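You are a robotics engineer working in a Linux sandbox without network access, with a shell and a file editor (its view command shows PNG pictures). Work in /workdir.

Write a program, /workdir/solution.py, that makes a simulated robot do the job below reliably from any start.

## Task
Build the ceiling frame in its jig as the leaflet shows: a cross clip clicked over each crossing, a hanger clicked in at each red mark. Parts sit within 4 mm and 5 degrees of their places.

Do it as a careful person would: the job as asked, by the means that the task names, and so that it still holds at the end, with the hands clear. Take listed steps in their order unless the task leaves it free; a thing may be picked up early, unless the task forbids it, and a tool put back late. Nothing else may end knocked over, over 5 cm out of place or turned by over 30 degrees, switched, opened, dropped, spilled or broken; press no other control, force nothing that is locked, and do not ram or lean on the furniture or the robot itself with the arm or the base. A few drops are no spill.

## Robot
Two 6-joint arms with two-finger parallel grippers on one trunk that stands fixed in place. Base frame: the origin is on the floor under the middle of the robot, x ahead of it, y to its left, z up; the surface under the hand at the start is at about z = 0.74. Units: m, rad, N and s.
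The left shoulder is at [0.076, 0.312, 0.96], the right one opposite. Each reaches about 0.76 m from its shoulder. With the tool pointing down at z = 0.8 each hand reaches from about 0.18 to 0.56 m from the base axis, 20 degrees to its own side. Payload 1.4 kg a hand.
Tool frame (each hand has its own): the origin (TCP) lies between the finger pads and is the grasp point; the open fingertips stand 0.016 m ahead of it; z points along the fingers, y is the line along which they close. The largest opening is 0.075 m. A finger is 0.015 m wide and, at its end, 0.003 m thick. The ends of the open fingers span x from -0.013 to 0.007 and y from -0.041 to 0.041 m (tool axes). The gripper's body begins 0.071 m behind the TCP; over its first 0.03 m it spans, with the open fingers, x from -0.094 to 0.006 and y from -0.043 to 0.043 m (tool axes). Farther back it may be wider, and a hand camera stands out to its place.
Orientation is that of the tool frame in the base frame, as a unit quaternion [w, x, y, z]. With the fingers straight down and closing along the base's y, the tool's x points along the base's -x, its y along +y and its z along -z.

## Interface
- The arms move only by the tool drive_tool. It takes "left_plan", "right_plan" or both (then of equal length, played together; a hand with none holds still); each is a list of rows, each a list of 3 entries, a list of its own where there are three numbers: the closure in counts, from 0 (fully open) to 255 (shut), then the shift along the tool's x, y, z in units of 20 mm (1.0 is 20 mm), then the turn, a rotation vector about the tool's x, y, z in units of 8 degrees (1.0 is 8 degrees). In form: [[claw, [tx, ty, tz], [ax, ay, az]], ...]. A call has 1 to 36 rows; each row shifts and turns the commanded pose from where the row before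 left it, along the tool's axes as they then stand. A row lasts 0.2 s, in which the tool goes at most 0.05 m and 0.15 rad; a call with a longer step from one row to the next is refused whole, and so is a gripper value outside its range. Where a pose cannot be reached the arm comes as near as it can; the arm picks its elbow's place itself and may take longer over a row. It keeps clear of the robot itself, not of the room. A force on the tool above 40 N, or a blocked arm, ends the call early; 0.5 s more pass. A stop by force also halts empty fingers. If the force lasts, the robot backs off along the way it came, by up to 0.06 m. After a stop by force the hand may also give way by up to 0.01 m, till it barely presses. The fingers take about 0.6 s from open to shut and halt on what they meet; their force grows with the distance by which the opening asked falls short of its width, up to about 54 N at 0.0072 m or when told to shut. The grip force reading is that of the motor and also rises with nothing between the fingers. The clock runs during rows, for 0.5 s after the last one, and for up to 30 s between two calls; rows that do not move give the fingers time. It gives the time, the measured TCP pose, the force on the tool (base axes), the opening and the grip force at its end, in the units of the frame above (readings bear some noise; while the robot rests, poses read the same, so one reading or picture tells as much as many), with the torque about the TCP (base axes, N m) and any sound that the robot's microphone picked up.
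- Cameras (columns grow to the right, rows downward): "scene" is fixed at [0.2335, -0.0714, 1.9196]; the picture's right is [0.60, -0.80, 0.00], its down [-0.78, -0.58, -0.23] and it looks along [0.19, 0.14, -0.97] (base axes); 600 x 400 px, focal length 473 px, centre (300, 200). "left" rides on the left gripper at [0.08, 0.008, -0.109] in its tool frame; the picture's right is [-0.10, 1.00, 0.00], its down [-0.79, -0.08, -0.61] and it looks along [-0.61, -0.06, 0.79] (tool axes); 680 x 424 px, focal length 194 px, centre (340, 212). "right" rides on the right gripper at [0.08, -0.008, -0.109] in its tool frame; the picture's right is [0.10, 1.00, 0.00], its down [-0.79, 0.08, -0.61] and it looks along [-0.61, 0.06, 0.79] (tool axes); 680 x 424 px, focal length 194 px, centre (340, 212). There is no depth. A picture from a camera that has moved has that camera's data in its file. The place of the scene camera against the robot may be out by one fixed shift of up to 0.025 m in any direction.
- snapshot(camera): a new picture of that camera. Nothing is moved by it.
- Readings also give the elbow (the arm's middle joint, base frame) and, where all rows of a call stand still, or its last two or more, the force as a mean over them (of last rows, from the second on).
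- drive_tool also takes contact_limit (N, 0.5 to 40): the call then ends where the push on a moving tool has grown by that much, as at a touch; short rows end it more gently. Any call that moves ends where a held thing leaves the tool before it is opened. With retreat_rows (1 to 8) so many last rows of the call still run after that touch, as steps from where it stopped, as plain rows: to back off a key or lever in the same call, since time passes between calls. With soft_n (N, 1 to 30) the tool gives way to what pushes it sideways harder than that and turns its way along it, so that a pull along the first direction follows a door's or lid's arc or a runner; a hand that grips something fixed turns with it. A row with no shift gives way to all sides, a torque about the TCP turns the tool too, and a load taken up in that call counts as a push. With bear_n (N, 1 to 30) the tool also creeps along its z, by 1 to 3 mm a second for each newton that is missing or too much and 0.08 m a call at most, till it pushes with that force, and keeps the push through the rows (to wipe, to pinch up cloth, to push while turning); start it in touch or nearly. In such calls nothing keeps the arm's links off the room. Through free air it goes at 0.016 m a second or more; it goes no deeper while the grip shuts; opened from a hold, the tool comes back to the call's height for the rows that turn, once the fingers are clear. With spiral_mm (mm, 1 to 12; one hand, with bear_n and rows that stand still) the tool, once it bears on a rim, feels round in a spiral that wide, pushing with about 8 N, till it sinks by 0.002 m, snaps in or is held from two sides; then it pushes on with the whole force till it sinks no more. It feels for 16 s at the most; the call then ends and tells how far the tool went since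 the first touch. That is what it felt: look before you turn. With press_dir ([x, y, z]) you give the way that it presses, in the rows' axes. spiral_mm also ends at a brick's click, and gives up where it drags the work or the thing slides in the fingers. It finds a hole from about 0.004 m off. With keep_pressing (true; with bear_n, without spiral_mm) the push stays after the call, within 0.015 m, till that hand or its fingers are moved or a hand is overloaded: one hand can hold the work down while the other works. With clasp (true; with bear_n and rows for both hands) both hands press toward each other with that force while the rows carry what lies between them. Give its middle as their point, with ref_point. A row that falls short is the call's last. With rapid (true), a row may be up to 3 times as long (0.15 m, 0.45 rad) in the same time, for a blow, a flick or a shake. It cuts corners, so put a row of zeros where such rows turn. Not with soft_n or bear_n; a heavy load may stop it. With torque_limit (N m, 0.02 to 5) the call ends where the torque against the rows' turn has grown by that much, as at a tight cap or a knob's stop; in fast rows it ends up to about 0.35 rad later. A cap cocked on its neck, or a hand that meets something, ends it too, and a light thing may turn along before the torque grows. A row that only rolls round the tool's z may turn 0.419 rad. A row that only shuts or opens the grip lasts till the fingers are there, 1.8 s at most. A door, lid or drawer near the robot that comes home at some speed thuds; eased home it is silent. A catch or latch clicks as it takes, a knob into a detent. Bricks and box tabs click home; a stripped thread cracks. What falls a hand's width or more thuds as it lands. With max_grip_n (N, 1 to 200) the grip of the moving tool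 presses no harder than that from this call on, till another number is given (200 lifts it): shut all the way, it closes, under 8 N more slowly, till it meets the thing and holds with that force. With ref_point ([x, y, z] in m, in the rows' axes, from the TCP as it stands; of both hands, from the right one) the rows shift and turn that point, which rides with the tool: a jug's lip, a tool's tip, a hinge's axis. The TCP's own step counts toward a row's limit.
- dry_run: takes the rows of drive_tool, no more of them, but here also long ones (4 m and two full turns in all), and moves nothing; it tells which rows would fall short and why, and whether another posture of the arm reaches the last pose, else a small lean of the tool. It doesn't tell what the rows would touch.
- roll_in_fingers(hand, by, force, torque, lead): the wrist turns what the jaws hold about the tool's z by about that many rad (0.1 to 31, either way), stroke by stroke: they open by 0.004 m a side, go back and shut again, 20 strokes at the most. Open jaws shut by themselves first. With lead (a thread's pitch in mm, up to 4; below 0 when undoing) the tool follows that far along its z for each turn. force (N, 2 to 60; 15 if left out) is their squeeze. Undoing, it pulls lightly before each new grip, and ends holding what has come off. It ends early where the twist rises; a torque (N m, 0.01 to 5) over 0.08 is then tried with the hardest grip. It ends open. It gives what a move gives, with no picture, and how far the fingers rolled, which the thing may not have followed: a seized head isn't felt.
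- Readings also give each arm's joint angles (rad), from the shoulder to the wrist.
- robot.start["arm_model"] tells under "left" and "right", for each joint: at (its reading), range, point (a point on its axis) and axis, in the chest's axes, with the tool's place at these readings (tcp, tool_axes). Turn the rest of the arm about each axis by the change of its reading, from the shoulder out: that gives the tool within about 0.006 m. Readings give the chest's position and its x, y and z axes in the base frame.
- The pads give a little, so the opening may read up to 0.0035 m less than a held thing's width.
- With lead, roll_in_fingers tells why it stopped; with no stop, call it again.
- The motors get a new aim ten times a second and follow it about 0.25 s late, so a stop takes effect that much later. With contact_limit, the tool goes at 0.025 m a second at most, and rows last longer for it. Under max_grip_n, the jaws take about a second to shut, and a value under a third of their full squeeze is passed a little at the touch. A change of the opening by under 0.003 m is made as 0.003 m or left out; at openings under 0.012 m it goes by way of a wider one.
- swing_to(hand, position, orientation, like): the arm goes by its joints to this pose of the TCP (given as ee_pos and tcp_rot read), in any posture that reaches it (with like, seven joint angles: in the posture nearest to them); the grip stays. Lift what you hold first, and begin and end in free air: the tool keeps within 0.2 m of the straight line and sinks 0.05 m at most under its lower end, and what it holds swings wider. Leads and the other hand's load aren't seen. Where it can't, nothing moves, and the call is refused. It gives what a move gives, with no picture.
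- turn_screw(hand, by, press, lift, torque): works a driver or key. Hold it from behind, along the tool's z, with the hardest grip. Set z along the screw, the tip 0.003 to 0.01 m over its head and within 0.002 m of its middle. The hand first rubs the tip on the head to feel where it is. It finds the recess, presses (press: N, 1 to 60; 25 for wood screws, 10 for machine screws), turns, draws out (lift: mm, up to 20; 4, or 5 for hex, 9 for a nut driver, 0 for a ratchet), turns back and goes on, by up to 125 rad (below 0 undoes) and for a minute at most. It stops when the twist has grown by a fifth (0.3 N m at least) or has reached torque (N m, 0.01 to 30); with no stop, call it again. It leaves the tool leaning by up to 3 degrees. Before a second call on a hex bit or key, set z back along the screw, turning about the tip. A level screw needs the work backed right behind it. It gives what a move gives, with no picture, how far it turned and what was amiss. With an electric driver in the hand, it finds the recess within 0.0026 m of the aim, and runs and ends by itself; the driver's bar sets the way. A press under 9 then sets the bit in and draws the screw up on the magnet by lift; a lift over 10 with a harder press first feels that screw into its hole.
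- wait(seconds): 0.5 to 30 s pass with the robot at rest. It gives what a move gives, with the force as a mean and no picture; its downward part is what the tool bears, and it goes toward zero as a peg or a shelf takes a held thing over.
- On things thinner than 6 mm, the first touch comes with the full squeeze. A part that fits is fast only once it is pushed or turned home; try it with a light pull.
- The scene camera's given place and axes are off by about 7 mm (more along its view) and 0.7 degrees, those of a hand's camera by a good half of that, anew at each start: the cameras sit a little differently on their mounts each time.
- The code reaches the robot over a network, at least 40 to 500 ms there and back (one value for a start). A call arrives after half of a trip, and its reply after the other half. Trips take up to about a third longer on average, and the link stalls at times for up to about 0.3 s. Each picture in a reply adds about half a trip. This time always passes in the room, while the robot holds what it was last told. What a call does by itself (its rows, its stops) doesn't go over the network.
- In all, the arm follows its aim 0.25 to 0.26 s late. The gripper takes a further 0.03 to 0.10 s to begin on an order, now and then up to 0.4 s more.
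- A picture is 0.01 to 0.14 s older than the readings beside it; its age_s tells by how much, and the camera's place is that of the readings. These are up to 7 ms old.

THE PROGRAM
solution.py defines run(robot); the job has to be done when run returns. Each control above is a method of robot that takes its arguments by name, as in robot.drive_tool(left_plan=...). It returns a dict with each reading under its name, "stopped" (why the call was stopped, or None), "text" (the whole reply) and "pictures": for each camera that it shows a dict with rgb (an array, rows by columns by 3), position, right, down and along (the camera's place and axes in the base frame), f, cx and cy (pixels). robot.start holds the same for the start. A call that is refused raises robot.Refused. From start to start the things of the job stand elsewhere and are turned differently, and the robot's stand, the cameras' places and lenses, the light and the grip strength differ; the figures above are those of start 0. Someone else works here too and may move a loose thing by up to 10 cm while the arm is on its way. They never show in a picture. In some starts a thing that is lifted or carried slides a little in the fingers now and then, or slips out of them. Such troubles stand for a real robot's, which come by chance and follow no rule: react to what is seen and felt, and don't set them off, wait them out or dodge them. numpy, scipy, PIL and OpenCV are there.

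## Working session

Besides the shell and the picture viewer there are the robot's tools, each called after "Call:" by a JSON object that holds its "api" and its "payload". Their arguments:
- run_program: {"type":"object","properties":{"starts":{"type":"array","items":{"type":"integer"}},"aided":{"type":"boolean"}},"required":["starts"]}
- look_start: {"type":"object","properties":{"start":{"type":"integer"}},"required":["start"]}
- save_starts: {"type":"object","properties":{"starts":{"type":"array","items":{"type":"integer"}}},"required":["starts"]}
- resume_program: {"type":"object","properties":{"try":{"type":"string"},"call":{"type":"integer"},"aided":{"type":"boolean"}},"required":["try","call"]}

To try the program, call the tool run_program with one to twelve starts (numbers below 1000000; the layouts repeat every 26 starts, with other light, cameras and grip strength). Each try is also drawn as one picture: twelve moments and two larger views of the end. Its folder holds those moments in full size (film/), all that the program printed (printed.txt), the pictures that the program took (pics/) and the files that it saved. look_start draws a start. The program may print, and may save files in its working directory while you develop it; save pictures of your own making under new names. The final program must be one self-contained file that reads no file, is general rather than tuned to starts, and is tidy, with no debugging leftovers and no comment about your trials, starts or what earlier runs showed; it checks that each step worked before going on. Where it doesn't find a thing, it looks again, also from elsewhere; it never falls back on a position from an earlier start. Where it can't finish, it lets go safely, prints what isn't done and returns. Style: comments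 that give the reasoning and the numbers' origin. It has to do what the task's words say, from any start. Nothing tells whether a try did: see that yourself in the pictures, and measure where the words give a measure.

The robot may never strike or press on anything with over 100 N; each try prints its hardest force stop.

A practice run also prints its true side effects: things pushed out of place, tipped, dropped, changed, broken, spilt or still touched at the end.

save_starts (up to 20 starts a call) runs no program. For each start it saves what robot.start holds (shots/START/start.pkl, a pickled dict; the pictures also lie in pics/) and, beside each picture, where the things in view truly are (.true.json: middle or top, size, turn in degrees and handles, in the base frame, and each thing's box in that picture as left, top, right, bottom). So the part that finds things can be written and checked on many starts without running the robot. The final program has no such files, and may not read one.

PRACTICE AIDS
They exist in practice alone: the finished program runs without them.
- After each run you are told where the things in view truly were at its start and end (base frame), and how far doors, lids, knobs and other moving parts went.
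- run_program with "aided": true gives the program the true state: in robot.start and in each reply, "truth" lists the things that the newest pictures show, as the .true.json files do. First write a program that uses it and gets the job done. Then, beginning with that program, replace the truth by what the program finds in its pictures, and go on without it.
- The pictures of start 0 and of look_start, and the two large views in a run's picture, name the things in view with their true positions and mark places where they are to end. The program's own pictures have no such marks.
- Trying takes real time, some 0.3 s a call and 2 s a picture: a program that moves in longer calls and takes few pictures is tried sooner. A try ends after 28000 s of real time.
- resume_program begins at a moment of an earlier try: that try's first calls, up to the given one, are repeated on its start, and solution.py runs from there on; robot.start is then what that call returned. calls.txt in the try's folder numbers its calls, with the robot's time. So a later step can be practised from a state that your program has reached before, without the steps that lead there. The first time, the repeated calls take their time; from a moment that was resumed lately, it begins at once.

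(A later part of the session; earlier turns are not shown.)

```bash
cd /workdir && grep -v "sight_part clip\|observe jig" runs/015_start15/dev.txt | cut -c1-170 | awk '/surveyed/{f=1} f' | head -120
```

```text
== call 45 t 75 real 209 (calls 164 cpu 27, 290 MB): surveyed, seated 0/15
      #48 sight_part short channel sc 0.94 seen 0.65 odd 1.2 [-2.1 -0.   0.4] [-0.3  0.   0.1]
      #48 sight_part short channel sc 0.73 seen 0.37 odd 2.5 [ 0.6 -2.1 -0. ] [ 0.7 -0.1  0.1]
      #50 sight_part short channel sc 0.87 seen 0.66 odd 1.2 [-0.3 -0.2 -0.8] [-0.2  0.  -0. ]
      #54 sight_held short channel sc 0.82 seen 0.62 odd 1.2 [-2.3  0.1 -0.1] [-0.3  0.4 -0.1]
picked short channel left lean 1 0.0466 [ 1.5  0.3 -1.5  0.1  0.  -0.3]
      #56 sight_held short channel sc 0.82 seen 0.60 odd 1.1 [-5.5  0.3  0.1] [ 0.1 -0.3  0. ]
  aim [-7.5  0.5  2.7  0.3 -0.6 -0.5] worst 7.8 seat [0. 0.]
      #58 sight_held short channel sc 0.83 seen 0.61 odd 0.2 [-0.1 -0.   0. ] [-0.2 -0.1  0. ]
  aim [-0.4  0.5 -0.4 -0.3 -0.1  0.1] worst 0.7 seat [0. 0.]
== call 58 t 116 real 295 (calls 248 cpu 29, 290 MB): aimed, seated 0/15
   rim 10 [59] [7.7 0.3 4.7] [ 0.1 -1.3  0.3] F [-1.3  0.8  2.4] M [-0.07 -0.31  0.06] 0.0466
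   light [60] [ 7.8 -0.3  4.1] [ 0.1 -1.5  0.3] F [-0.2  1.   6.1] M [-0.1  -0.27  0.02] 0.0466
      #61 sight_held short channel sc 0.83 seen 0.60 odd 0.6 [-0.1  0.1 -0.2] [ 0.2 -1.5 -0. ]
   seen [10.4  0.9  5.7 -0.  -3.2  0.6]
      #63 sight_held short channel sc 0.86 seen 0.57 odd 2.7 [-13.5   0.5  -0.1] [ 0. -0.  0.]
  aim [-15.1  -1.4   1.    0.1  -0.2   0. ] worst 15.1 seat [0. 0.]
      #65 sight_held short channel sc 0.86 seen 0.57 odd 0.3 [-0.4  0.   0.1] [-0.1 -0.1  0. ]
  aim [-0.5  0.4 -1.2 -0.   0.4 -0.2] worst 1.0 seat [0. 0.]
== call 65 t 128 real 338 (calls 290 cpu 30, 290 MB): aimed, seated 0/15
   rim 10 [66] [ 4.8 -1.1  6. ] [-0.2 -1.2 -0.1] F [-1.8  1.6  3.8] M [-0.09 -0.39  0.05] 0.0466
   light [67] [ 4.9 -1.6  5.2] [-0.2 -1.2  0. ] F [-0.9  1.3  5.9] M [-0.1  -0.48  0.01] 0.0466
      #68 sight_held short channel sc 0.87 seen 0.56 odd 1.9 [-2.4  0.  -1.3] [-0.2 -1.7  0. ]
   seen [ 3.  -0.9  4.7 -0.4 -3.   0.1]
      #70 sight_held short channel sc 0.86 seen 0.56 odd 0.2 [-1.   0.1  0.1] [ 0.  -0.3  0. ]
  aim [-1.7 -0.8 -1.1  0.  -0.2 -0.3] worst 1.9 seat [0. 0.]
== call 70 t 137 real 363 (calls 315 cpu 30, 290 MB): aimed, seated 0/15
   rim 10 [71] [ 8.4 -3.3  5.8] [-0.8 -1.7  0.4] F [ 1.2 -1.   3.8] M [ 0.09 -0.09 -0.02] 0.0466
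   light [72] [ 8.6 -3.3  5.1] [-0.8 -1.7  0.4] F [ 1.1 -1.4  6.3] M [ 0.2  -0.37  0.03] 0.0466
      #73 sight_held short channel sc 0.88 seen 0.56 odd 1.5 [-1.9  0.  -1. ] [-0.1 -1.3 -0. ]
   seen [ 6.2 -2.7  4.7 -0.8 -3.1  0.3]
      #75 sight_held short channel sc 0.87 seen 0.55 odd 0.2 [-0.8  0.   0.1] [ 0.1 -0.2 -0. ]
  aim [ 0.6 -0.4 -0.8 -0.1 -0.1  0.1] worst 0.7 seat [0. 0.]
== call 75 t 147 real 390 (calls 341 cpu 31, 290 MB): aimed, seated 0/15
   rim 10 [76] [ 4.3 -0.8  5.5] [-0.4 -1.1  0.4] F [-1.5  0.3  3.7] M [-0.06 -0.34  0.03] 0.0466
   light [77] [ 4.6 -0.9  5. ] [-0.4 -1.1  0.4] F [-1.3  0.6  5.2] M [-0.09 -0.38  0.02] 0.0466
      #78 sight_held short channel sc 0.87 seen 0.55 odd 1.8 [-2.   0.1 -1.8] [-0.2 -1.9 -0. ]
   seen [ 1.9 -0.8  4.2 -0.7 -2.9  0.4]
      #80 sight_held short channel sc 0.87 seen 0.54 odd 0.2 [-0.9  0.   0. ] [-0.1 -0.3  0. ]
  aim [-0.1 -0.5 -1.8  0.1 -0.7  0.1] worst 1.7 seat [0. 0.]
== call 80 t 157 real 414 (calls 364 cpu 32, 290 MB): aimed, seated 0/15
   rim 10 [81] [4.9 0.5 5.9] [-0.3 -0.8  0.1] F [-2.4  1.2  2.5] M [-0.06 -0.36 -0.03] 0.0466
   light [82] [6.5 0.1 4.7] [-0.3 -1.4 -0. ] F [ 0.4 -0.3  5.8] M [-0.1  -0.57 -0.01] 0.0466
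      #83 sight_held short channel sc 0.87 seen 0.54 odd 2.0 [-2.5  0.1 -1.5] [-0.1 -2.  -0.1]
   seen [ 4.3  2.2  4.3 -0.4 -3.2  0.2]
>>> [84] Trouble: a short channel does not go in
      #87 sight_held short channel sc 0.79 seen 0.54 odd 0.5 [-0.3 -0.3  0.3] [ 0.3  0.4 -0. ]
      #93 sight_part short channel sc 0.81 seen 0.59 odd 3.0 [0.7 0.6 3.2] [ 0.3  0.  -0.3]
== call 93 t 183 real 475 (calls 423 cpu 34, 445 MB): advanced, seated 0/15
      #96 sight_part short channel sc 0.93 seen 0.67 odd 1.3 [-0.5 -0.2  0.9] [-0.2 -0.1 -0. ]
      #96 sight_part short channel sc 0.73 seen 0.44 odd 1.4 [ 0.3 -2.  -0.6] [0.1 0.1 0.6]
      #99 sight_part short channel sc 0.88 seen 0.66 odd 1.4 [-1.9 -0.3 -0.4] [-0.2  0.   0.1]
      #103 sight_held short channel sc 0.81 seen 0.62 odd 1.6 [-2.6 -0.3 -0.3] [-0.3  0.2  0. ]
picked short channel left lean 1 0.0466 [-1.2 -0.2 -1.1 -0.1 -0.2  0.1]
      #105 sight_held short channel sc 0.82 seen 0.60 odd 0.9 [-4.5  0.2  0.3] [ 0.1 -0.4  0. ]
  aim [-5.1 -1.6  4.9  0.2 -0.5  0.1] worst 5.1 seat [0. 0.]
      #107 sight_held short channel sc 0.82 seen 0.60 odd 0.2 [-0.3  0.   0. ] [ 0. -0. -0.]
  aim [ 0.1 -0.  -1.2  0.1 -0.1  0. ] worst 0.7 seat [0. 0.]
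== call 107 t 208 real 513 (calls 459 cpu 36, 445 MB): aimed, seated 0/15
   rim 10 [108] [2.7 0.1 5.2] [ 0.1 -0.8 -0.2] F [-1.2  0.7  2.2] M [-0.06 -0.26  0.03] 0.0466
   light [109] [ 3.  -0.1  4.4] [ 0.  -0.8 -0.2] F [-1.2  1.1  5.6] M [-0.05 -0.33  0.01] 0.0466
      #110 sight_held short channel sc 0.84 seen 0.59 odd 1.4 [-1.6  0.  -0.7] [-0.2 -1.8  0.1]
   seen [ 2.  -0.6  5.2 -0.2 -2.7 -0. ]
      #112 sight_held short channel sc 0.84 seen 0.59 odd 1.0 [-4.8  0.2  0.2] [ 0.1 -0.2 -0. ]
  aim [-5.3  0.  -0.   0.2 -0.6  0.1] worst 5.4 seat [0. 0.]
      #114 sight_held short channel sc 0.83 seen 0.59 odd 0.1 [-0.2 -0.   0. ] [-0.  -0.1  0. ]
  aim [-0.5  0.7 -0.3  0.2  0.2 -0.1] worst 0.9 seat [0. 0.]
== call 114 t 221 real 534 (calls 479 cpu 37, 445 MB): aimed, seated 0/15
   rim 10 [115] [5.8 0.4 5.1] [-0.6 -0.6  0.3] F [-0.2  0.7  2.9] M [ 0.06 -0.12  0.02] 0.0466
   light [116] [6.1 0.1 4.6] [-0.6 -0.7  0.3] F [ 0.7 -0.6  6.7] M [ 0.16 -0.09  0.02] 0.0466
      #117 sight_held short channel sc 0.84 seen 0.58 odd 1.4 [-1.3 -0.  -1.1] [-0.  -2.4  0.2]
   seen [ 6.1  1.3  5.1 -0.8 -3.1  0.8]
      #119 sight_held short channel sc 0.86 seen 0.56 odd 2.5 [-12.7   0.6  -0. ] [ 0.1 -0.1  0. ]
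  aim [-13.3  -0.8  -1.9  -0.2  -0.1  -0.3] worst 13.4 seat [0. 0.]
      #121 sight_held short channel sc 0.87 seen 0.56 odd 0.1 [-0.1 -0.  -0. ] [-0. -0. -0.]
  aim [-0.2  1.  -1.5  0.2  0.   0. ] worst 1.1 seat [0. 0.]
== call 121 t 233 real 554 (calls 498 cpu 38, 445 MB): aimed, seated 0/15
   rim 10 [122] [ 3.2 -0.7  4.8] [-0.4 -0.5 -0.1] F [-0.8  0.4  1.7] M [-0.08 -0.32  0.04] 0.0466
   light [123] [ 3.3 -1.3  4.1] [-0.4 -0.6 -0.3] F [0.2 0.  6.1] M [-0.12 -0.42 -0.02] 0.0466
      #124 sight_held short channel sc 0.87 seen 0.55 odd 2.2 [-2.6 -0.  -2. ] [-0.1 -2.2  0.1]
   seen [ 1.5 -0.7  4.2 -0.6 -2.9  0.1]
      #126 sight_held short channel sc 0.86 seen 0.54 odd 0.2 [-0.9  0.   0.1] [ 0.1 -0.3  0. ]
  aim [-1.  -1.5 -1.  -0.3 -0.5 -0.3] worst 2.1 seat [0. 0.]
      #128 sight_held short channel sc 0.86 seen 0.54 odd 0.1 [-0.1  0.   0. ] [ 0. -0.  0.]
  aim [-0.8 -0.  -1.5  0.4 -0.1  0. ] worst 1.0 seat [0. 0.]
== call 128 t 246 real 575 (calls 518 cpu 39, 445 MB): aimed, seated 0/15
   rim 10 [129] [ 9.9 -2.4  5.2] [-0.8 -2.1 -0.6] F [-1.2  0.6  2.5] M [ 0.08 -0.42 -0.04] 0.0466
   light [130] [10.3 -3.   4.1] [-0.9 -2.2 -0.5] F [-2.2  0.2  4.5] M [ 0.11 -0.58  0.03] 0.0466
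      #131 sight_held short channel sc 0.87 seen 0.54 odd 0.9 [-1.1  0.  -0.4] [-0.1 -0.8  0. ]
   seen [ 9.6 -2.9  5.1 -1.  -3.1 -0.5]
      #133 sight_held short channel sc 0.87 seen 0.54 odd 0.0 [-0.  -0.  -0.1] [ 0.  0. -0.]
  aim [ 0.6 -0.3 -0.8 -0.3  0.1 -0.4] worst 1.0 seat [0. 0.]
== call 133 t 256 real 590 (calls 532 cpu 40, 445 MB): aimed, seated 0/15
   rim 10 [134] [ 4.6 -1.   6. ] [-0.1 -0.9 -0. ] F [-0.5 -0.9  4.3] M [-0.06 -0.51 -0.01] 0.0466
   light [135] [ 3.6 -1.8  4.6] [-0.  -1.  -0.2] F [-1.8  1.3  5.3] M [-0.14 -0.58 -0.03] 0.0466
      #136 sight_held short channel sc 0.86 seen 0.53 odd 1.9 [-2.2 -0.  -1.8] [-0.3 -2.   0. ]
   seen [ 1.9 -0.9  4.2 -0.4 -3.   0.1]
>>> [137] Trouble: a short channel does not go in
      #140 sight_held short channel sc 0.87 seen 0.53 odd 0.8 [-1.8  0.3 -0.5] [-0.3 -1.1 -0. ]
      #146 sight_part short channel sc 0.66 seen 0.59 odd 5.1 [-4.5  1.2  3.3] [-0.5 -0.2  0. ]
== call 146 t 283 real 631 (calls 571 cpu 42, 445 MB): advanced, seated 0/15
      #149 sight_part short channel sc 0.89 seen 0.69 odd 1.8 [1.6 1.3 1.6] [-0.4 -0.1 -0.5]
      #152 sight_part short channel sc 0.87 seen 0.66 odd 1.0 [-1.1 -0.4 -0.1] [-0.3  0.  -0. ]
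      #156 sight_held short channel sc 0.80 seen 0.62 odd 1.8 [-3.4 -0.5  0.2] [-0.3  0.1 -0.2]
picked short channel left lean 2 0.0467 [ 2.2  0.2 -2.   0.2  0.1  0. ]
      #158 sight_held short channel sc 0.84 seen 0.59 odd 3.1 [-15.6   0.7  -0. ] [ 0.4 -0.2  0. ]
  aim [-17.5   0.    3.7   0.4  -0.8  -0. ] worst 17.6 seat [0. 0.]
      #160 sight_held short channel sc 0.86 seen 0.58 odd 0.7 [-1.   0.   0.2] [-0.1 -0.2  0. ]
  aim [-1.2  0.1 -1.1  0.  -0.3  0. ] worst 1.2 seat [0. 0.]
== call 160 t 308 real 668 (calls 606 cpu 44, 445 MB): aimed, seated 0/15
   rim 10 [161] [6.4 0.4 5.6] [-0.7 -1.   0.3] F [0.2 0.5 2.6] M [-0.04 -0.33  0.11] 0.0466
   light [162] [6.6 0.  4.9] [-0.5 -1.2  0.3] F [-1.3  1.6  6.3] M [-0.08 -0.48  0.03] 0.0466
      #163 sight_held short channel sc 0.86 seen 0.57 odd 2.4 [-3.1  0.  -1.2] [ 0.1 -1.9  0.2]
   seen [ 5.1  1.6  4.7 -0.4 -3.   0.7]
      #165 sight_held short channel sc 0.86 seen 0.56 odd 0.3 [-1.4  0.1  0.1] [ 0.  -0.3  0. ]
  aim [-2.6 -0.9  0.5 -0.2 -0.5 -0.5] worst 2.8 seat [0. 0.]
      #167 sight_held short channel sc 0.86 seen 0.56 odd 0.1 [-0.2 -0.   0.1] [-0.1 -0.   0. ]
  aim [-0.3 -0.3 -2.1  0.   0.1  0.1] worst 1.2 seat [0. 0.]
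== call 167 t 320 real 700 (calls 637 cpu 45, 445 MB): aimed, seated 0/15
   rim 10 [168] [5.  0.5 4.6] [-0.1 -0.8  0.2] F [-1.7  1.6  2. ] M [-0.07 -0.35  0.  ] 0.0466
```

```bash
cd /workdir && ls && wc -l src/*.py dev/*.py && cat build.py && cat src/a_geometry.py src/b_models.py
```

```text
build.py
dev
pics
runs
shots
solution.py
src
start0
v
    98 src/a_geometry.py
   139 src/b_models.py
   205 src/c_vision.py
   244 src/d_arm.py
    84 src/e_room.py
   144 src/f_search.py
   253 src/g_plan.py
   462 src/h_job.py
    34 dev/armcal.py
    61 dev/ba2.py
    36 dev/ba3.py
    28 dev/finger.py
    63 dev/hooks.py
    37 dev/jigba.py
    55 dev/jigfit.py
    17 dev/lay2.py
    22 dev/layouts.py
    50 dev/modelba.py
    51 dev/partba.py
    18 dev/reach.py
    17 dev/rect.py
    15 dev/show.py
  1629 dev/sol.py
    21 dev/t_arm.py
    17 dev/t_beam.py
    33 dev/t_cov.py
    25 dev/t_det.py
     5 dev/t_drop.py
    13 dev/t_finger.py
    17 dev/t_fric.py
    15 dev/t_fric2.py
    13 dev/t_jig.py
    26 dev/t_leaf.py
    29 dev/t_plan.py
    24 dev/t_stiff.py
     4 dev/t_sv.py
    13 dev/t_truth.py
     9 dev/t_z.py
    34 dev/util.py
    34 dev/view.py
    81 dev/vis.py
    24 dev/x1.py
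    25 dev/x2.py
    13 dev/x3.py
    38 dev/x4.py
    30 dev/x5.py
    41 dev/x6.py
    29 dev/x7.py
    17 dev/xcommon.py
    95 dev/xlib.py
  4487 total
import sys,glob,re
mode=sys.argv[1] if len(sys.argv)>1 else 'lib'
src=''.join(open(f).read() for f in sorted(glob.glob('/workdir/src/*.py')))
open('/workdir/dev/sol.py','w').write(src)
if mode=='final':
    out=[l for l in src.split('\n') if '#DEV' not in l]
    open('/workdir/solution.py','w').write('\n'.join(out))
elif mode!='lib':
    open('/workdir/solution.py','w').write(src+'\n'+open('/workdir/dev/hooks.py').read()+'\n'+(open(mode).read() if mode!='dev' else ''))
import math

import cv2
import numpy as np
from scipy.spatial import ConvexHull
from scipy.spatial.distance import cdist
from scipy.spatial.transform import Rotation

MM = 1e-3
DEG = math.pi / 180
TABLE = 0.74                      # height of the table top
UP = np.array([0.0, 0.0, 1.0])
RNG = np.random.default_rng(0)
log = print  #DEV


# ---------------------------------------------------------------------------------------------
# Poses: 4 x 4 matrices. Every helper also takes stacks of them.
# ---------------------------------------------------------------------------------------------

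def rot(vec):
    return Rotation.from_rotvec(vec).as_matrix()


def rotvec(R):
    return Rotation.from_matrix(R).as_rotvec()


def about(axis, angle):
    """Rotation by angle about the x (0), y (1) or z (2) axis."""
    angle = np.asarray(angle, float)
    i, j = (axis + 1) % 3, (axis + 2) % 3
    R = np.zeros(angle.shape + (3, 3))
    R[..., axis, axis] = 1
    R[..., i, i] = R[..., j, j] = np.cos(angle)
    R[..., j, i] = np.sin(angle)
    R[..., i, j] = -np.sin(angle)
    return R


def pose(p=(0, 0, 0), R=np.eye(3)):
    p = np.asarray(p, float)
    T = np.zeros(np.broadcast_shapes(p.shape[:-1], R.shape[:-2]) + (4, 4))
    T[..., :3, :3], T[..., :3, 3], T[..., 3, 3] = R, p, 1
    return T


def inv(T):
    Rt = np.swapaxes(T[..., :3, :3], -1, -2)
    return pose(-(Rt @ T[..., :3, 3:])[..., 0], Rt)


def carry(T, P):
    """Points P (n x 3), given in the frame T, in the frame that T is given in."""
    return P @ np.swapaxes(T[..., :3, :3], -1, -2) + T[..., None, :3, 3]


def nudge(T, d):
    """T shifted by d[:3] and turned by d[3:] about its own origin, both in world axes."""
    d = np.asarray(d, float)
    return pose(T[..., :3, 3] + d[..., :3], rot(d[..., 3:]) @ T[..., :3, :3])


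def gap(A, B):
    """The nudge that takes B to A."""
    turn = rotvec(A[..., :3, :3] @ np.swapaxes(B[..., :3, :3], -1, -2))
    return np.concatenate([A[..., :3, 3] - B[..., :3, 3], turn], -1)


def raised(T, height):
    return pose(height * UP) @ T


def norm(v):
    return np.linalg.norm(v, axis=-1)


def skew(v):
    return np.cross(np.eye(3), v)


def spread(shift_mm, turn_deg, axes=np.eye(3)):
    """Covariance of a pose's error (a nudge), from standard deviations along the given axes."""
    L = np.zeros((6, 6))
    L[:3, :3], L[3:, 3:] = axes * np.multiply(shift_mm, MM), axes * np.multiply(turn_deg, DEG)
    return L @ L.T


def levered(covariance, lever):
    """The same error, as it shows at a point that lies lever away."""
    A = np.eye(6)
    A[:3, 3:] = -skew(lever)
    return A @ covariance @ A.T


def tool_axes(yaw, pitch=0.0):
    """Fingers down, leaning by pitch (degrees) towards the compass direction yaw."""
    return about(2, np.multiply(yaw, DEG)) @ about(1, math.pi - np.multiply(pitch, DEG))


# ---------------------------------------------------------------------------------------------
# Shapes of the things, in mm, as measured in close hand-camera pictures.
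# ---------------------------------------------------------------------------------------------

def mirrored(items):
    """Boxes or segments (two corners each), completed by their mirror images in x and y."""
    out = {}
    for a, b in items:
        for m in ((1, 1, 1), (-1, 1, 1), (1, -1, 1), (-1, -1, 1)):
            ends = np.array([a, b], float) * m
            out.setdefault(tuple(np.sort(ends, 0).ravel()), ends * MM)
    return np.array(list(out.values()))


def box_edges(lo, hi):
    edges = []
    for a in range(3):
        for i in (lo, hi):
            for j in (lo, hi):
                ends = np.array([lo, hi], float)
                ends[:, (a + 1) % 3], ends[:, (a + 2) % 3] = i[(a + 1) % 3], j[(a + 2) % 3]
                edges.append(ends)
    return edges


def sample(segments, step):
    """Points along segments, and the direction of the segment at each."""
    points, directions = [], []
    for a, b in segments:
        n = max(1, round(norm(b - a) / step))
        points.append(a + np.outer((np.arange(n) + 0.5) / n, b - a))
        directions.append(np.tile((b - a) / norm(b - a), (n, 1)))
    return np.concatenate(points), np.concatenate(directions)


class Shape:
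    """A body made of boxes, symmetric in x and y, with the edges that pictures show of it."""

    def __init__(self, name, boxes, step, segments=None):
        self.name = name
        self.boxes = np.sort(mirrored(boxes), 1)
        self.lo, self.hi = self.boxes[:, 0].min(0), self.boxes[:, 1].max(0)
        self.middle = (self.lo + self.hi) / 2
        if segments is None:
            P, D = sample([e for box in self.boxes for e in box_edges(*box)], step * MM)
            # At a real edge one or three of the four quarters around it are solid.
            u, v = np.roll(D, 1, 1) * 0.2 * MM, np.roll(D, 2, 1) * 0.2 * MM
            solid = sum(self.distance(P + i * u + j * v) == 0 for i in (-1, 1) for j in (-1, 1))
            self.points, self.directions = P[solid % 2 == 1], D[solid % 2 == 1]
        else:
            self.points, self.directions = sample(mirrored(segments), step * MM)

    def distance(self, P):
        """Distance of points from the body, 0 inside it."""
        P = P[..., None, :]
        out = np.maximum(np.maximum(self.boxes[:, 0] - P, P - self.boxes[:, 1]), 0)
        return np.sqrt((out * out).sum(-1).min(-1))

    def hides(self, eye, P):
        """Whether the body is in the line of sight from eye to each point."""
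        ray = P - eye
        ray[np.abs(ray) < 1e-9] = 1e-9
        a = (self.boxes[:, 0] + 0.05 * MM - eye) / ray[:, None]
        b = (self.boxes[:, 1] - 0.05 * MM - eye) / ray[:, None]
        enter, leave = np.minimum(a, b).max(2), np.maximum(a, b).min(2)
        return ((enter < leave) & (leave > 0) & (enter < 1 - 0.3 * MM / norm(ray)[:, None])).any(1)


def channel(name, half, marks=()):
    """C profile, 47 x 18, along x, open side up. The origin is under the middle of its floor."""
    boxes = [((-half, -23.5, 0), (half, 23.5, 1)), ((-half, 22.5, 0), (half, 23.5, 18)),
             ((-half, 18.3, 17), (half, 23.5, 18))]
    edges = [((-half, y, z), (half, y, z)) for y, z in ((23.5, 18), (18.3, 18), (23.5, 0), (8, 1.3))]
    edges += [((half, -23.5, 1), (half, 23.5, 1)), ((half, 23.5, 0), (half, 23.5, 18)),
              ((half, 18.3, 18), (half, 23.5, 18))]
    for x in marks:               # the ends of the red marks on the lips, and the tabs on the floor
        for side in (-1, 1):
            edges += [((x + side * 15.3, 18.3, 18), (x + side * 15.3, 23.5, 18)),
                      ((x + side * 22.5, -5, 6), (x + side * 22.5, 5, 6)),
                      ((x + side * 16.5, -5, 1), (x + side * 16.5, 5, 1))]
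    return Shape(name, boxes, 3, edges)


PLATE = 11.6                      # top of the jig's plate
PITCH, GAUGE, MARK = 125, 60, 62.5  # short slots at y = 0, +-125; long at x = +-60; red marks at +-62.5
RAIL_BOXES = [
    ((121.1, -164.5, PLATE), (136.7, 164.5, 21.3)),
    ((GAUGE - 36.9, 170.9, PLATE), (GAUGE + 36.9, 186.4, 39.7)),
    *[((100.4, y + s * 25.2, PLATE), (121.1, y + s * 37.6, 21.3)) for y in (0, PITCH) for s in (-1, 1)],
    *[((GAUGE + s * 24.5, 155.9, PLATE), (GAUGE + s * 36.9, 170.9, 39.7)) for s in (-1, 1)]]
JIG = Shape("jig", [((-139.8, -189.2, 0), (139.8, 189.2, PLATE)), *RAIL_BOXES], 5)
RAILS = Shape("the jig without the middle of its plate",
              [((125, -189.2, 0), (139.8, 189.2, PLATE)), ((-139.8, 175, 0), (139.8, 189.2, PLATE)), *RAIL_BOXES], 50)
SHORT = channel("short channel", 120)
LONG = channel("long channel", 170, [MARK])
# A U of sheet metal with a rib on top. The bends are round, so the top looks a little small.
CLIP = Shape("clip", [((-25, -17.6, 27.7), (25, 17.6, 28.6)), ((24.6, -17.9, 0), (24.8, 17.9, 27.7))], 2, [
    ((-25, 17.6, 28.6), (25, 17.6, 28.6)), ((25, -17.6, 28.6), (25, 17.6, 28.6)),
    ((24.7, 18, 0), (24.7, 18, 27)), ((24.7, -18, 0), (24.7, 18, 0)),
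    ((-15.5, 3.6, 29.4), (15.5, 3.6, 29.4)), ((15.5, -3.6, 29.4), (15.5, 3.6, 29.4))])
HANGER = Shape("hanger", [((-16, -18, 0), (16, 18, 21.2)), ((-7, -6, 21.2), (7, 6, 105))], 2.5)
# The leaflet's board, with z out of its face and x up along it. It leans back by 30 degrees.
LEAFLET = Shape("leaflet", [((-150, -210, -60), (150, 210, 0))], 6,
                [((-150, 210, 0), (150, 210, 0)), ((150, -210, 0), (150, 210, 0))])
LEAFLET_ON_FOOT = pose(R=about(1, -60 * DEG)) @ pose((0.15, 0, 0))
# The beam that carries the arms, and their two posts.
TRUNK = Shape("trunk", [((-75, -520, 770), (75, 520, 855)), ((-45, 255, 855), (45, 345, 1000))], 100)
TRUNK_POSE = pose((0.06, 0, 0))

# A finger, in the tool frame; y counts outward from its pad. Its front face lies at x = 6.5.
FINGER_OUTER = np.array([(6.5, -0.1, 15), (6.5, 2.7, 6), (6.5, 4.3, -4), (6.5, 6.7, -16),
                         (6.5, 14.4, -34), (6.5, 21, -50)])
FINGER_BACK = np.array([(-2, 0, 15), (-13, 0, 6), (-24, 0, -10), (-37, 0, -30)])
FINGER_END = np.array([(6.5, 0.5, 10.8), (6.5, 2.5, 10.8)])
# The same as two convex pieces, a millimetre too large, for what a finger hides.
FINGER_PLANES = [ConvexHull(np.array(corners) * MM).equations for corners in (
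    [(7.5, 0, 13), (7.5, 3.5, 13), (-3, 0, 17), (-3, 3, 17), (-15, 0, 6), (-30, 0, -16),
     (7.5, 0, -16), (7.5, 8, -16)],
    [(7.5, 0, -16), (7.5, 8, -16), (-30, 0, -16), (7.5, 0, -65), (7.5, 28, -65), (-70, 0, -65)])]
# Where the gripper's body covers a hand camera's picture (pixels).
BODY_OUTLINE = np.array([(180, 284), (500, 284), (500, 312), (462, 347), (462, 424), (222, 424),
                         (222, 347), (180, 312)])


def on_fingers(points_mm, opening):
    """Points given for one finger, placed on both."""
    P = np.asarray(points_mm) * MM + (0, opening / 2, 0)
    return np.concatenate([P, P * (1, -1, 1)])


class Fingers:
    """The outline of both fingers as the hand's camera sees it."""
    name = "fingers"

    def __init__(self, opening):
        pairs = [*zip(FINGER_OUTER, FINGER_OUTER[1:]), *zip(FINGER_BACK, FINGER_BACK[1:]), *[FINGER_END] * 3]
        self.points, self.directions = sample(on_fingers(pairs, opening), 2 * MM)
```

```bash
cd /workdir && cat src/c_vision.py
```

```text
# ---------------------------------------------------------------------------------------------
# Vision: a known shape is laid over the edges in a picture.
# ---------------------------------------------------------------------------------------------

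class Picture:
    """A hand camera's picture, with the best known pose of the camera and the tool."""
    BINS = 12                     # edge directions that are told apart

    def __init__(self, shot, tool, mount, opening, doubt=None):
        rgb, self.f = shot["rgb"], shot["f"]
        self.rgb = rgb  #DEV
        self.centre = np.array([shot["cx"], shot["cy"]]) - 0.5
        self.size = np.array(rgb.shape[1::-1])
        self.tool, self.mount, self.opening, self.tool_doubt = tool, mount, opening, doubt
        self.sighted = False      # whether the jig has confirmed that pose
        # Logarithms make an edge equally strong in light and in shade.
        g = np.log(rgb.astype(np.float32) + 20)
        self.lab = cv2.GaussianBlur(np.dstack([
            g.mean(2), 2 * (g[..., 0] - g[..., 2]), 2 * g[..., 1] - g[..., 0] - g[..., 2]]), (0, 0), 0.7)
        self.body = cv2.fillPoly(np.zeros(rgb.shape[:2], np.uint8), [BODY_OUTLINE], 1) > 0
        self.edge_distance = self.measure_edges()

    @property
    def camera(self):
        return self.tool @ self.mount

    def doubt(self, T):
        """How uncertain this view of a thing at T is."""
        return levered(self.tool_doubt, T[:3, 3] - self.tool[:3, 3])

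    def measure_edges(self):
        """For each direction, every pixel's distance (in quarters) from the nearest edge that runs that way."""
        gx, gy = (cv2.Sobel(self.lab, cv2.CV_32F, i, 1 - i, scale=1 / 8) for i in (1, 0))
        xx, yy, xy = (gx * gx).sum(2), (gy * gy).sum(2), (gx * gy).sum(2)
        angle = 0.5 * np.arctan2(2 * xy, xx - yy)
        strength = np.sqrt((xx + yy + np.hypot(xx - yy, 2 * xy)) / 2)
        # Most pixels lie on plain surfaces, so a low percentile tells the camera's grain.
        faint = max(0.025, 3 * float(np.percentile(strength, 30)))
        dx, dy = ((1000 * strength * f(angle)).astype(np.int16) for f in (np.cos, np.sin))
        edge = cv2.Canny(dx, dy, 1000 * faint, 1500 * faint, L2gradient=True) > 0
        maps = []
        for k in range(self.BINS):
            fits = edge & (np.abs(np.sin(angle - k * math.pi / self.BINS)) < math.sin(15 * DEG))
            distance = cv2.distanceTransform((~fits).astype(np.uint8), cv2.DIST_L2, 3)
            maps.append((4 * np.minimum(distance, 63.75)).astype(np.uint8))
        return np.array(maps)

    def project(self, P):
        """Pixels of world points, and whether they are in the frame and beside the gripper's body."""
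        Q = carry(inv(self.camera), P)
        uv = self.centre + self.f * Q[..., :2] / np.maximum(Q[..., 2:], 1e-3)
        inside = (Q[..., 2] > 0.02) & (uv > 4).all(-1) & (uv < self.size - 5).all(-1)
        u, v = np.moveaxis(np.clip(np.rint(uv), 0, self.size - 1).astype(int), -1, 0)
        return uv, inside & ~self.body[v, u]

    def behind_fingers(self, P):
        eye, P = self.mount[:3, 3], carry(inv(self.tool), P)
        hidden = np.zeros(len(P), bool)
        for side in (1, -1):
            flip, pad = np.array([1, side, 1]), np.array([0, self.opening / 2, 0])
            start, ray = eye * flip - pad, (P - eye) * flip
            for planes in FINGER_PLANES:
                rate = ray @ planes[:, :3].T + 1e-12
                t = -(planes[:, :3] @ start + planes[:, 3]) / rate
                enter = np.where(rate < 0, t, 0).max(1)
                hidden |= enter < np.minimum(np.where(rate > 0, t, 1).min(1), 1)
        return hidden

    def shows(self, P, bodies):
        """Which world points are in view; bodies are (shape, pose) pairs that may hide them."""
        seen = self.project(P)[1]
        seen[seen] = ~self.behind_fingers(P[seen])
        for shape, T in bodies:
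            back = inv(T)
            seen[seen] = ~shape.hides((back @ self.camera)[:3, 3], carry(back, P[seen]))
        return seen

    def rate(self, P, D, poses, tolerance):
        """Quick match (0 to 1) of edge points P with directions D, for a whole stack of poses."""
        out, worth = [], (1 / (1 + (np.arange(256) / (4 * tolerance)) ** 2) ** 2).astype(np.float32)
        for chunk in np.array_split((inv(self.camera) @ poses).astype(np.float32), 1 + len(poses) // 2000):
            x, y, z = np.moveaxis(chunk[:, :3, :3] @ P.T.astype(np.float32) + chunk[:, :3, 3:], 1, 0)
            a, b, c = np.moveaxis(chunk[:, :3, :3] @ D.T.astype(np.float32), 1, 0)
            z = np.maximum(z, 1e-3)
            u, v = (np.rint(self.f * w / z + o).astype(np.int32) for w, o in zip((x, y), self.centre))
            k = np.rint(np.arctan2(x * c - a * z, b * z - y * c) * (self.BINS / math.pi)).astype(np.int32)
            inside = (u >= 0) & (v >= 0) & (u < self.size[0]) & (v < self.size[1])
            d = self.edge_distance[k % self.BINS, v * inside, u * inside]
            out.append(np.where(inside, worth[d], 0.2).mean(1))
        return np.concatenate(out)

    def offsets(self, P, D, window):
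        """For world edge points: how many pixels beside each the picture has an edge, how far that
        can be trusted, how well it matches, and how the offset changes as the point moves."""
        R = self.camera[:3, :3]
        Q, D = carry(inv(self.camera), P), D @ R
        ray = Q[:, :2] / Q[:, 2:]
        along = D[:, :2] - ray * D[:, 2:]
        along /= norm(along)[:, None] + 1e-12
        normal = along[:, ::-1] * (-1, 1)
        slope = np.c_[normal, -(normal * ray).sum(1)] * (self.f / Q[:, 2:]) @ R.T
        reach = max(3, round(2.5 * window))
        steps = np.arange(-reach - 1, reach + 1.1, 0.5)
        line = (self.centre + self.f * ray)[:, None] + steps[:, None] * normal[:, None]
        colour = sum(cv2.remap(self.lab, (line + o * along[:, None]).astype(np.float32), None,
                               cv2.INTER_LINEAR, borderMode=cv2.BORDER_REPLICATE) for o in (-1.2, 0, 1.2))
        g = norm(colour[:, 2:] - colour[:, :-2]) / 3
        before, here, after = g[:, :-2], g[:, 1:-1], g[:, 2:]
        peak = (here >= before) & (here > after)
        place = steps[2:-2] + peak * 0.25 * (before - after) / np.minimum(before - 2 * here + after, -1e-9)
        weight = peak * here ** 2 / (here ** 2 + 0.04 ** 2) * np.exp(-0.5 * (place / window) ** 2)
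        total = weight.sum(1)
        return (weight * place).sum(1) / (total + 1e-9), total / (total + 0.15), weight.max(1), slope


class Match:
    """A fitted pose. score: share of the visible edges that are there; seen: share of all edges
    that are visible; odd: distance from the expected pose in standard deviations."""

    def __init__(self, T, score=0.0, seen=0.0, odd=0.0, covariance=None):
        self.pose, self.score, self.seen, self.odd, self.covariance = T, score, seen, odd, covariance


def visible_edges(pic, shape, T, others):
    if isinstance(shape, Fingers):
        return shape.points, shape.directions
    seen = pic.shows(carry(T, shape.points), [(shape, T), *others])
    return shape.points[seen], shape.directions[seen]


def refine(pic, shape, T, expected, doubt, others, windows=(2.5, 1.5, 1.0)):
    """Gauss-Newton fit of a pose to the edges near it; doubt is the spread() about expected."""
    prior = np.linalg.inv(doubt)
    for window in windows:
        P, D = visible_edges(pic, shape, T, others)
        if len(P) < 20:
            return Match(T)
        for _ in range(3):
            arm = P @ T[:3, :3].T
            offset, trust, quality, slope = pic.offsets(arm + T[:3, 3], D @ T[:3, :3].T, window)
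            J = np.c_[slope, np.cross(arm, slope)]
            H = J.T @ (J * trust[:, None]) + prior
            T = nudge(T, np.linalg.solve(H, J.T @ (trust * offset) + prior @ gap(expected, T)))
    off = gap(T, expected)
    return Match(T, quality.mean(), len(P) / len(shape.points), math.sqrt(off @ prior @ off), np.linalg.inv(H))


def locate(pic, shape, expected, doubt, others=(), tries=1500, keep=4):
    """Finds a shape near its expected pose. Thin parts have many parallel edges, and a fit locks
    on the wrong one as readily as on the right one, so it starts from the best of many guesses."""
    P, D = visible_edges(pic, shape, expected, others)
    if len(P) < 20:
        return Match(expected)
    some = RNG.permutation(len(P))[:150]
    scale = np.linalg.cholesky(doubt).T
    guesses = RNG.normal(size=(tries, 6)) * 1.3
    for tolerance, scatter in ((5, 0.4), (3, 0.15), (2, 0)):
        rating = pic.rate(P[some], D[some], nudge(expected, guesses @ scale), tolerance)
        guesses = guesses[np.argsort(0.002 * norm(guesses) ** 2 - rating)]
        if scatter:
            guesses = np.repeat(guesses[:tries // 25], 15, 0)
            guesses += RNG.normal(size=guesses.shape) * scatter
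    starts, outlines = [expected], [pic.project(carry(expected, P[some]))[0]]
    for T in nudge(expected, guesses[:200] @ scale):
        outline = pic.project(carry(T, P[some]))[0]
        if len(starts) <= keep and norm(np.array(outlines) - outline).mean(1).min() > 2:
            starts.append(T)
            outlines.append(outline)
    matches = [refine(pic, shape, T, expected, doubt, others) for T in starts]
    return max(matches, key=lambda m: m.score - 0.002 * m.odd ** 2)


def distinct(poses, rating, count, apart, turned):
    """The best-rated poses that differ from each other by a distance or by an angle."""
    chosen = []
    for T in poses[np.argsort(-rating)[:60 * count]]:
        if all(norm(T[:3, 3] - S[:3, 3]) > apart or np.trace(T[:3, :3].T @ S[:3, :3]) < 1 + 2 * math.cos(turned)
               for S in chosen):
            chosen.append(T)
            if len(chosen) == count:
                break
    return chosen


def grid(xs, ys, yaws, z=TABLE):
    x, y, yaw = (a.ravel() for a in np.meshgrid(xs, ys, yaws))
    return pose(np.c_[x, y, np.full_like(x, z)], about(2, yaw))


def find_jig(pic):
    """The jig, seen by an arm whose readings may still be out by 10 mm and 6 degrees."""
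    places = grid(np.arange(0.26, 0.58, 0.008), np.arange(-0.2, 0.28, 0.008), np.arange(-18, 19, 3) * DEG)
    tops = np.nonzero(JIG.points[:, 2] > 20 * MM)[0]
    some = RNG.permutation(tops)[:120]
    rating = pic.rate(JIG.points[some], JIG.directions[some], places, 5)
    matches = []
    for T in distinct(places, rating, 8, 0.02, 5 * DEG):
        # The error of tilt turns the jig about the point of the table that the camera looks at.
        for _ in range(2):
            match = locate(pic, JIG, T, spread(6, 2), keep=2)
            T = match.pose
        matches.append(match)
    return max(matches, key=lambda m: m.score * min(1, m.seen / 0.3))
```

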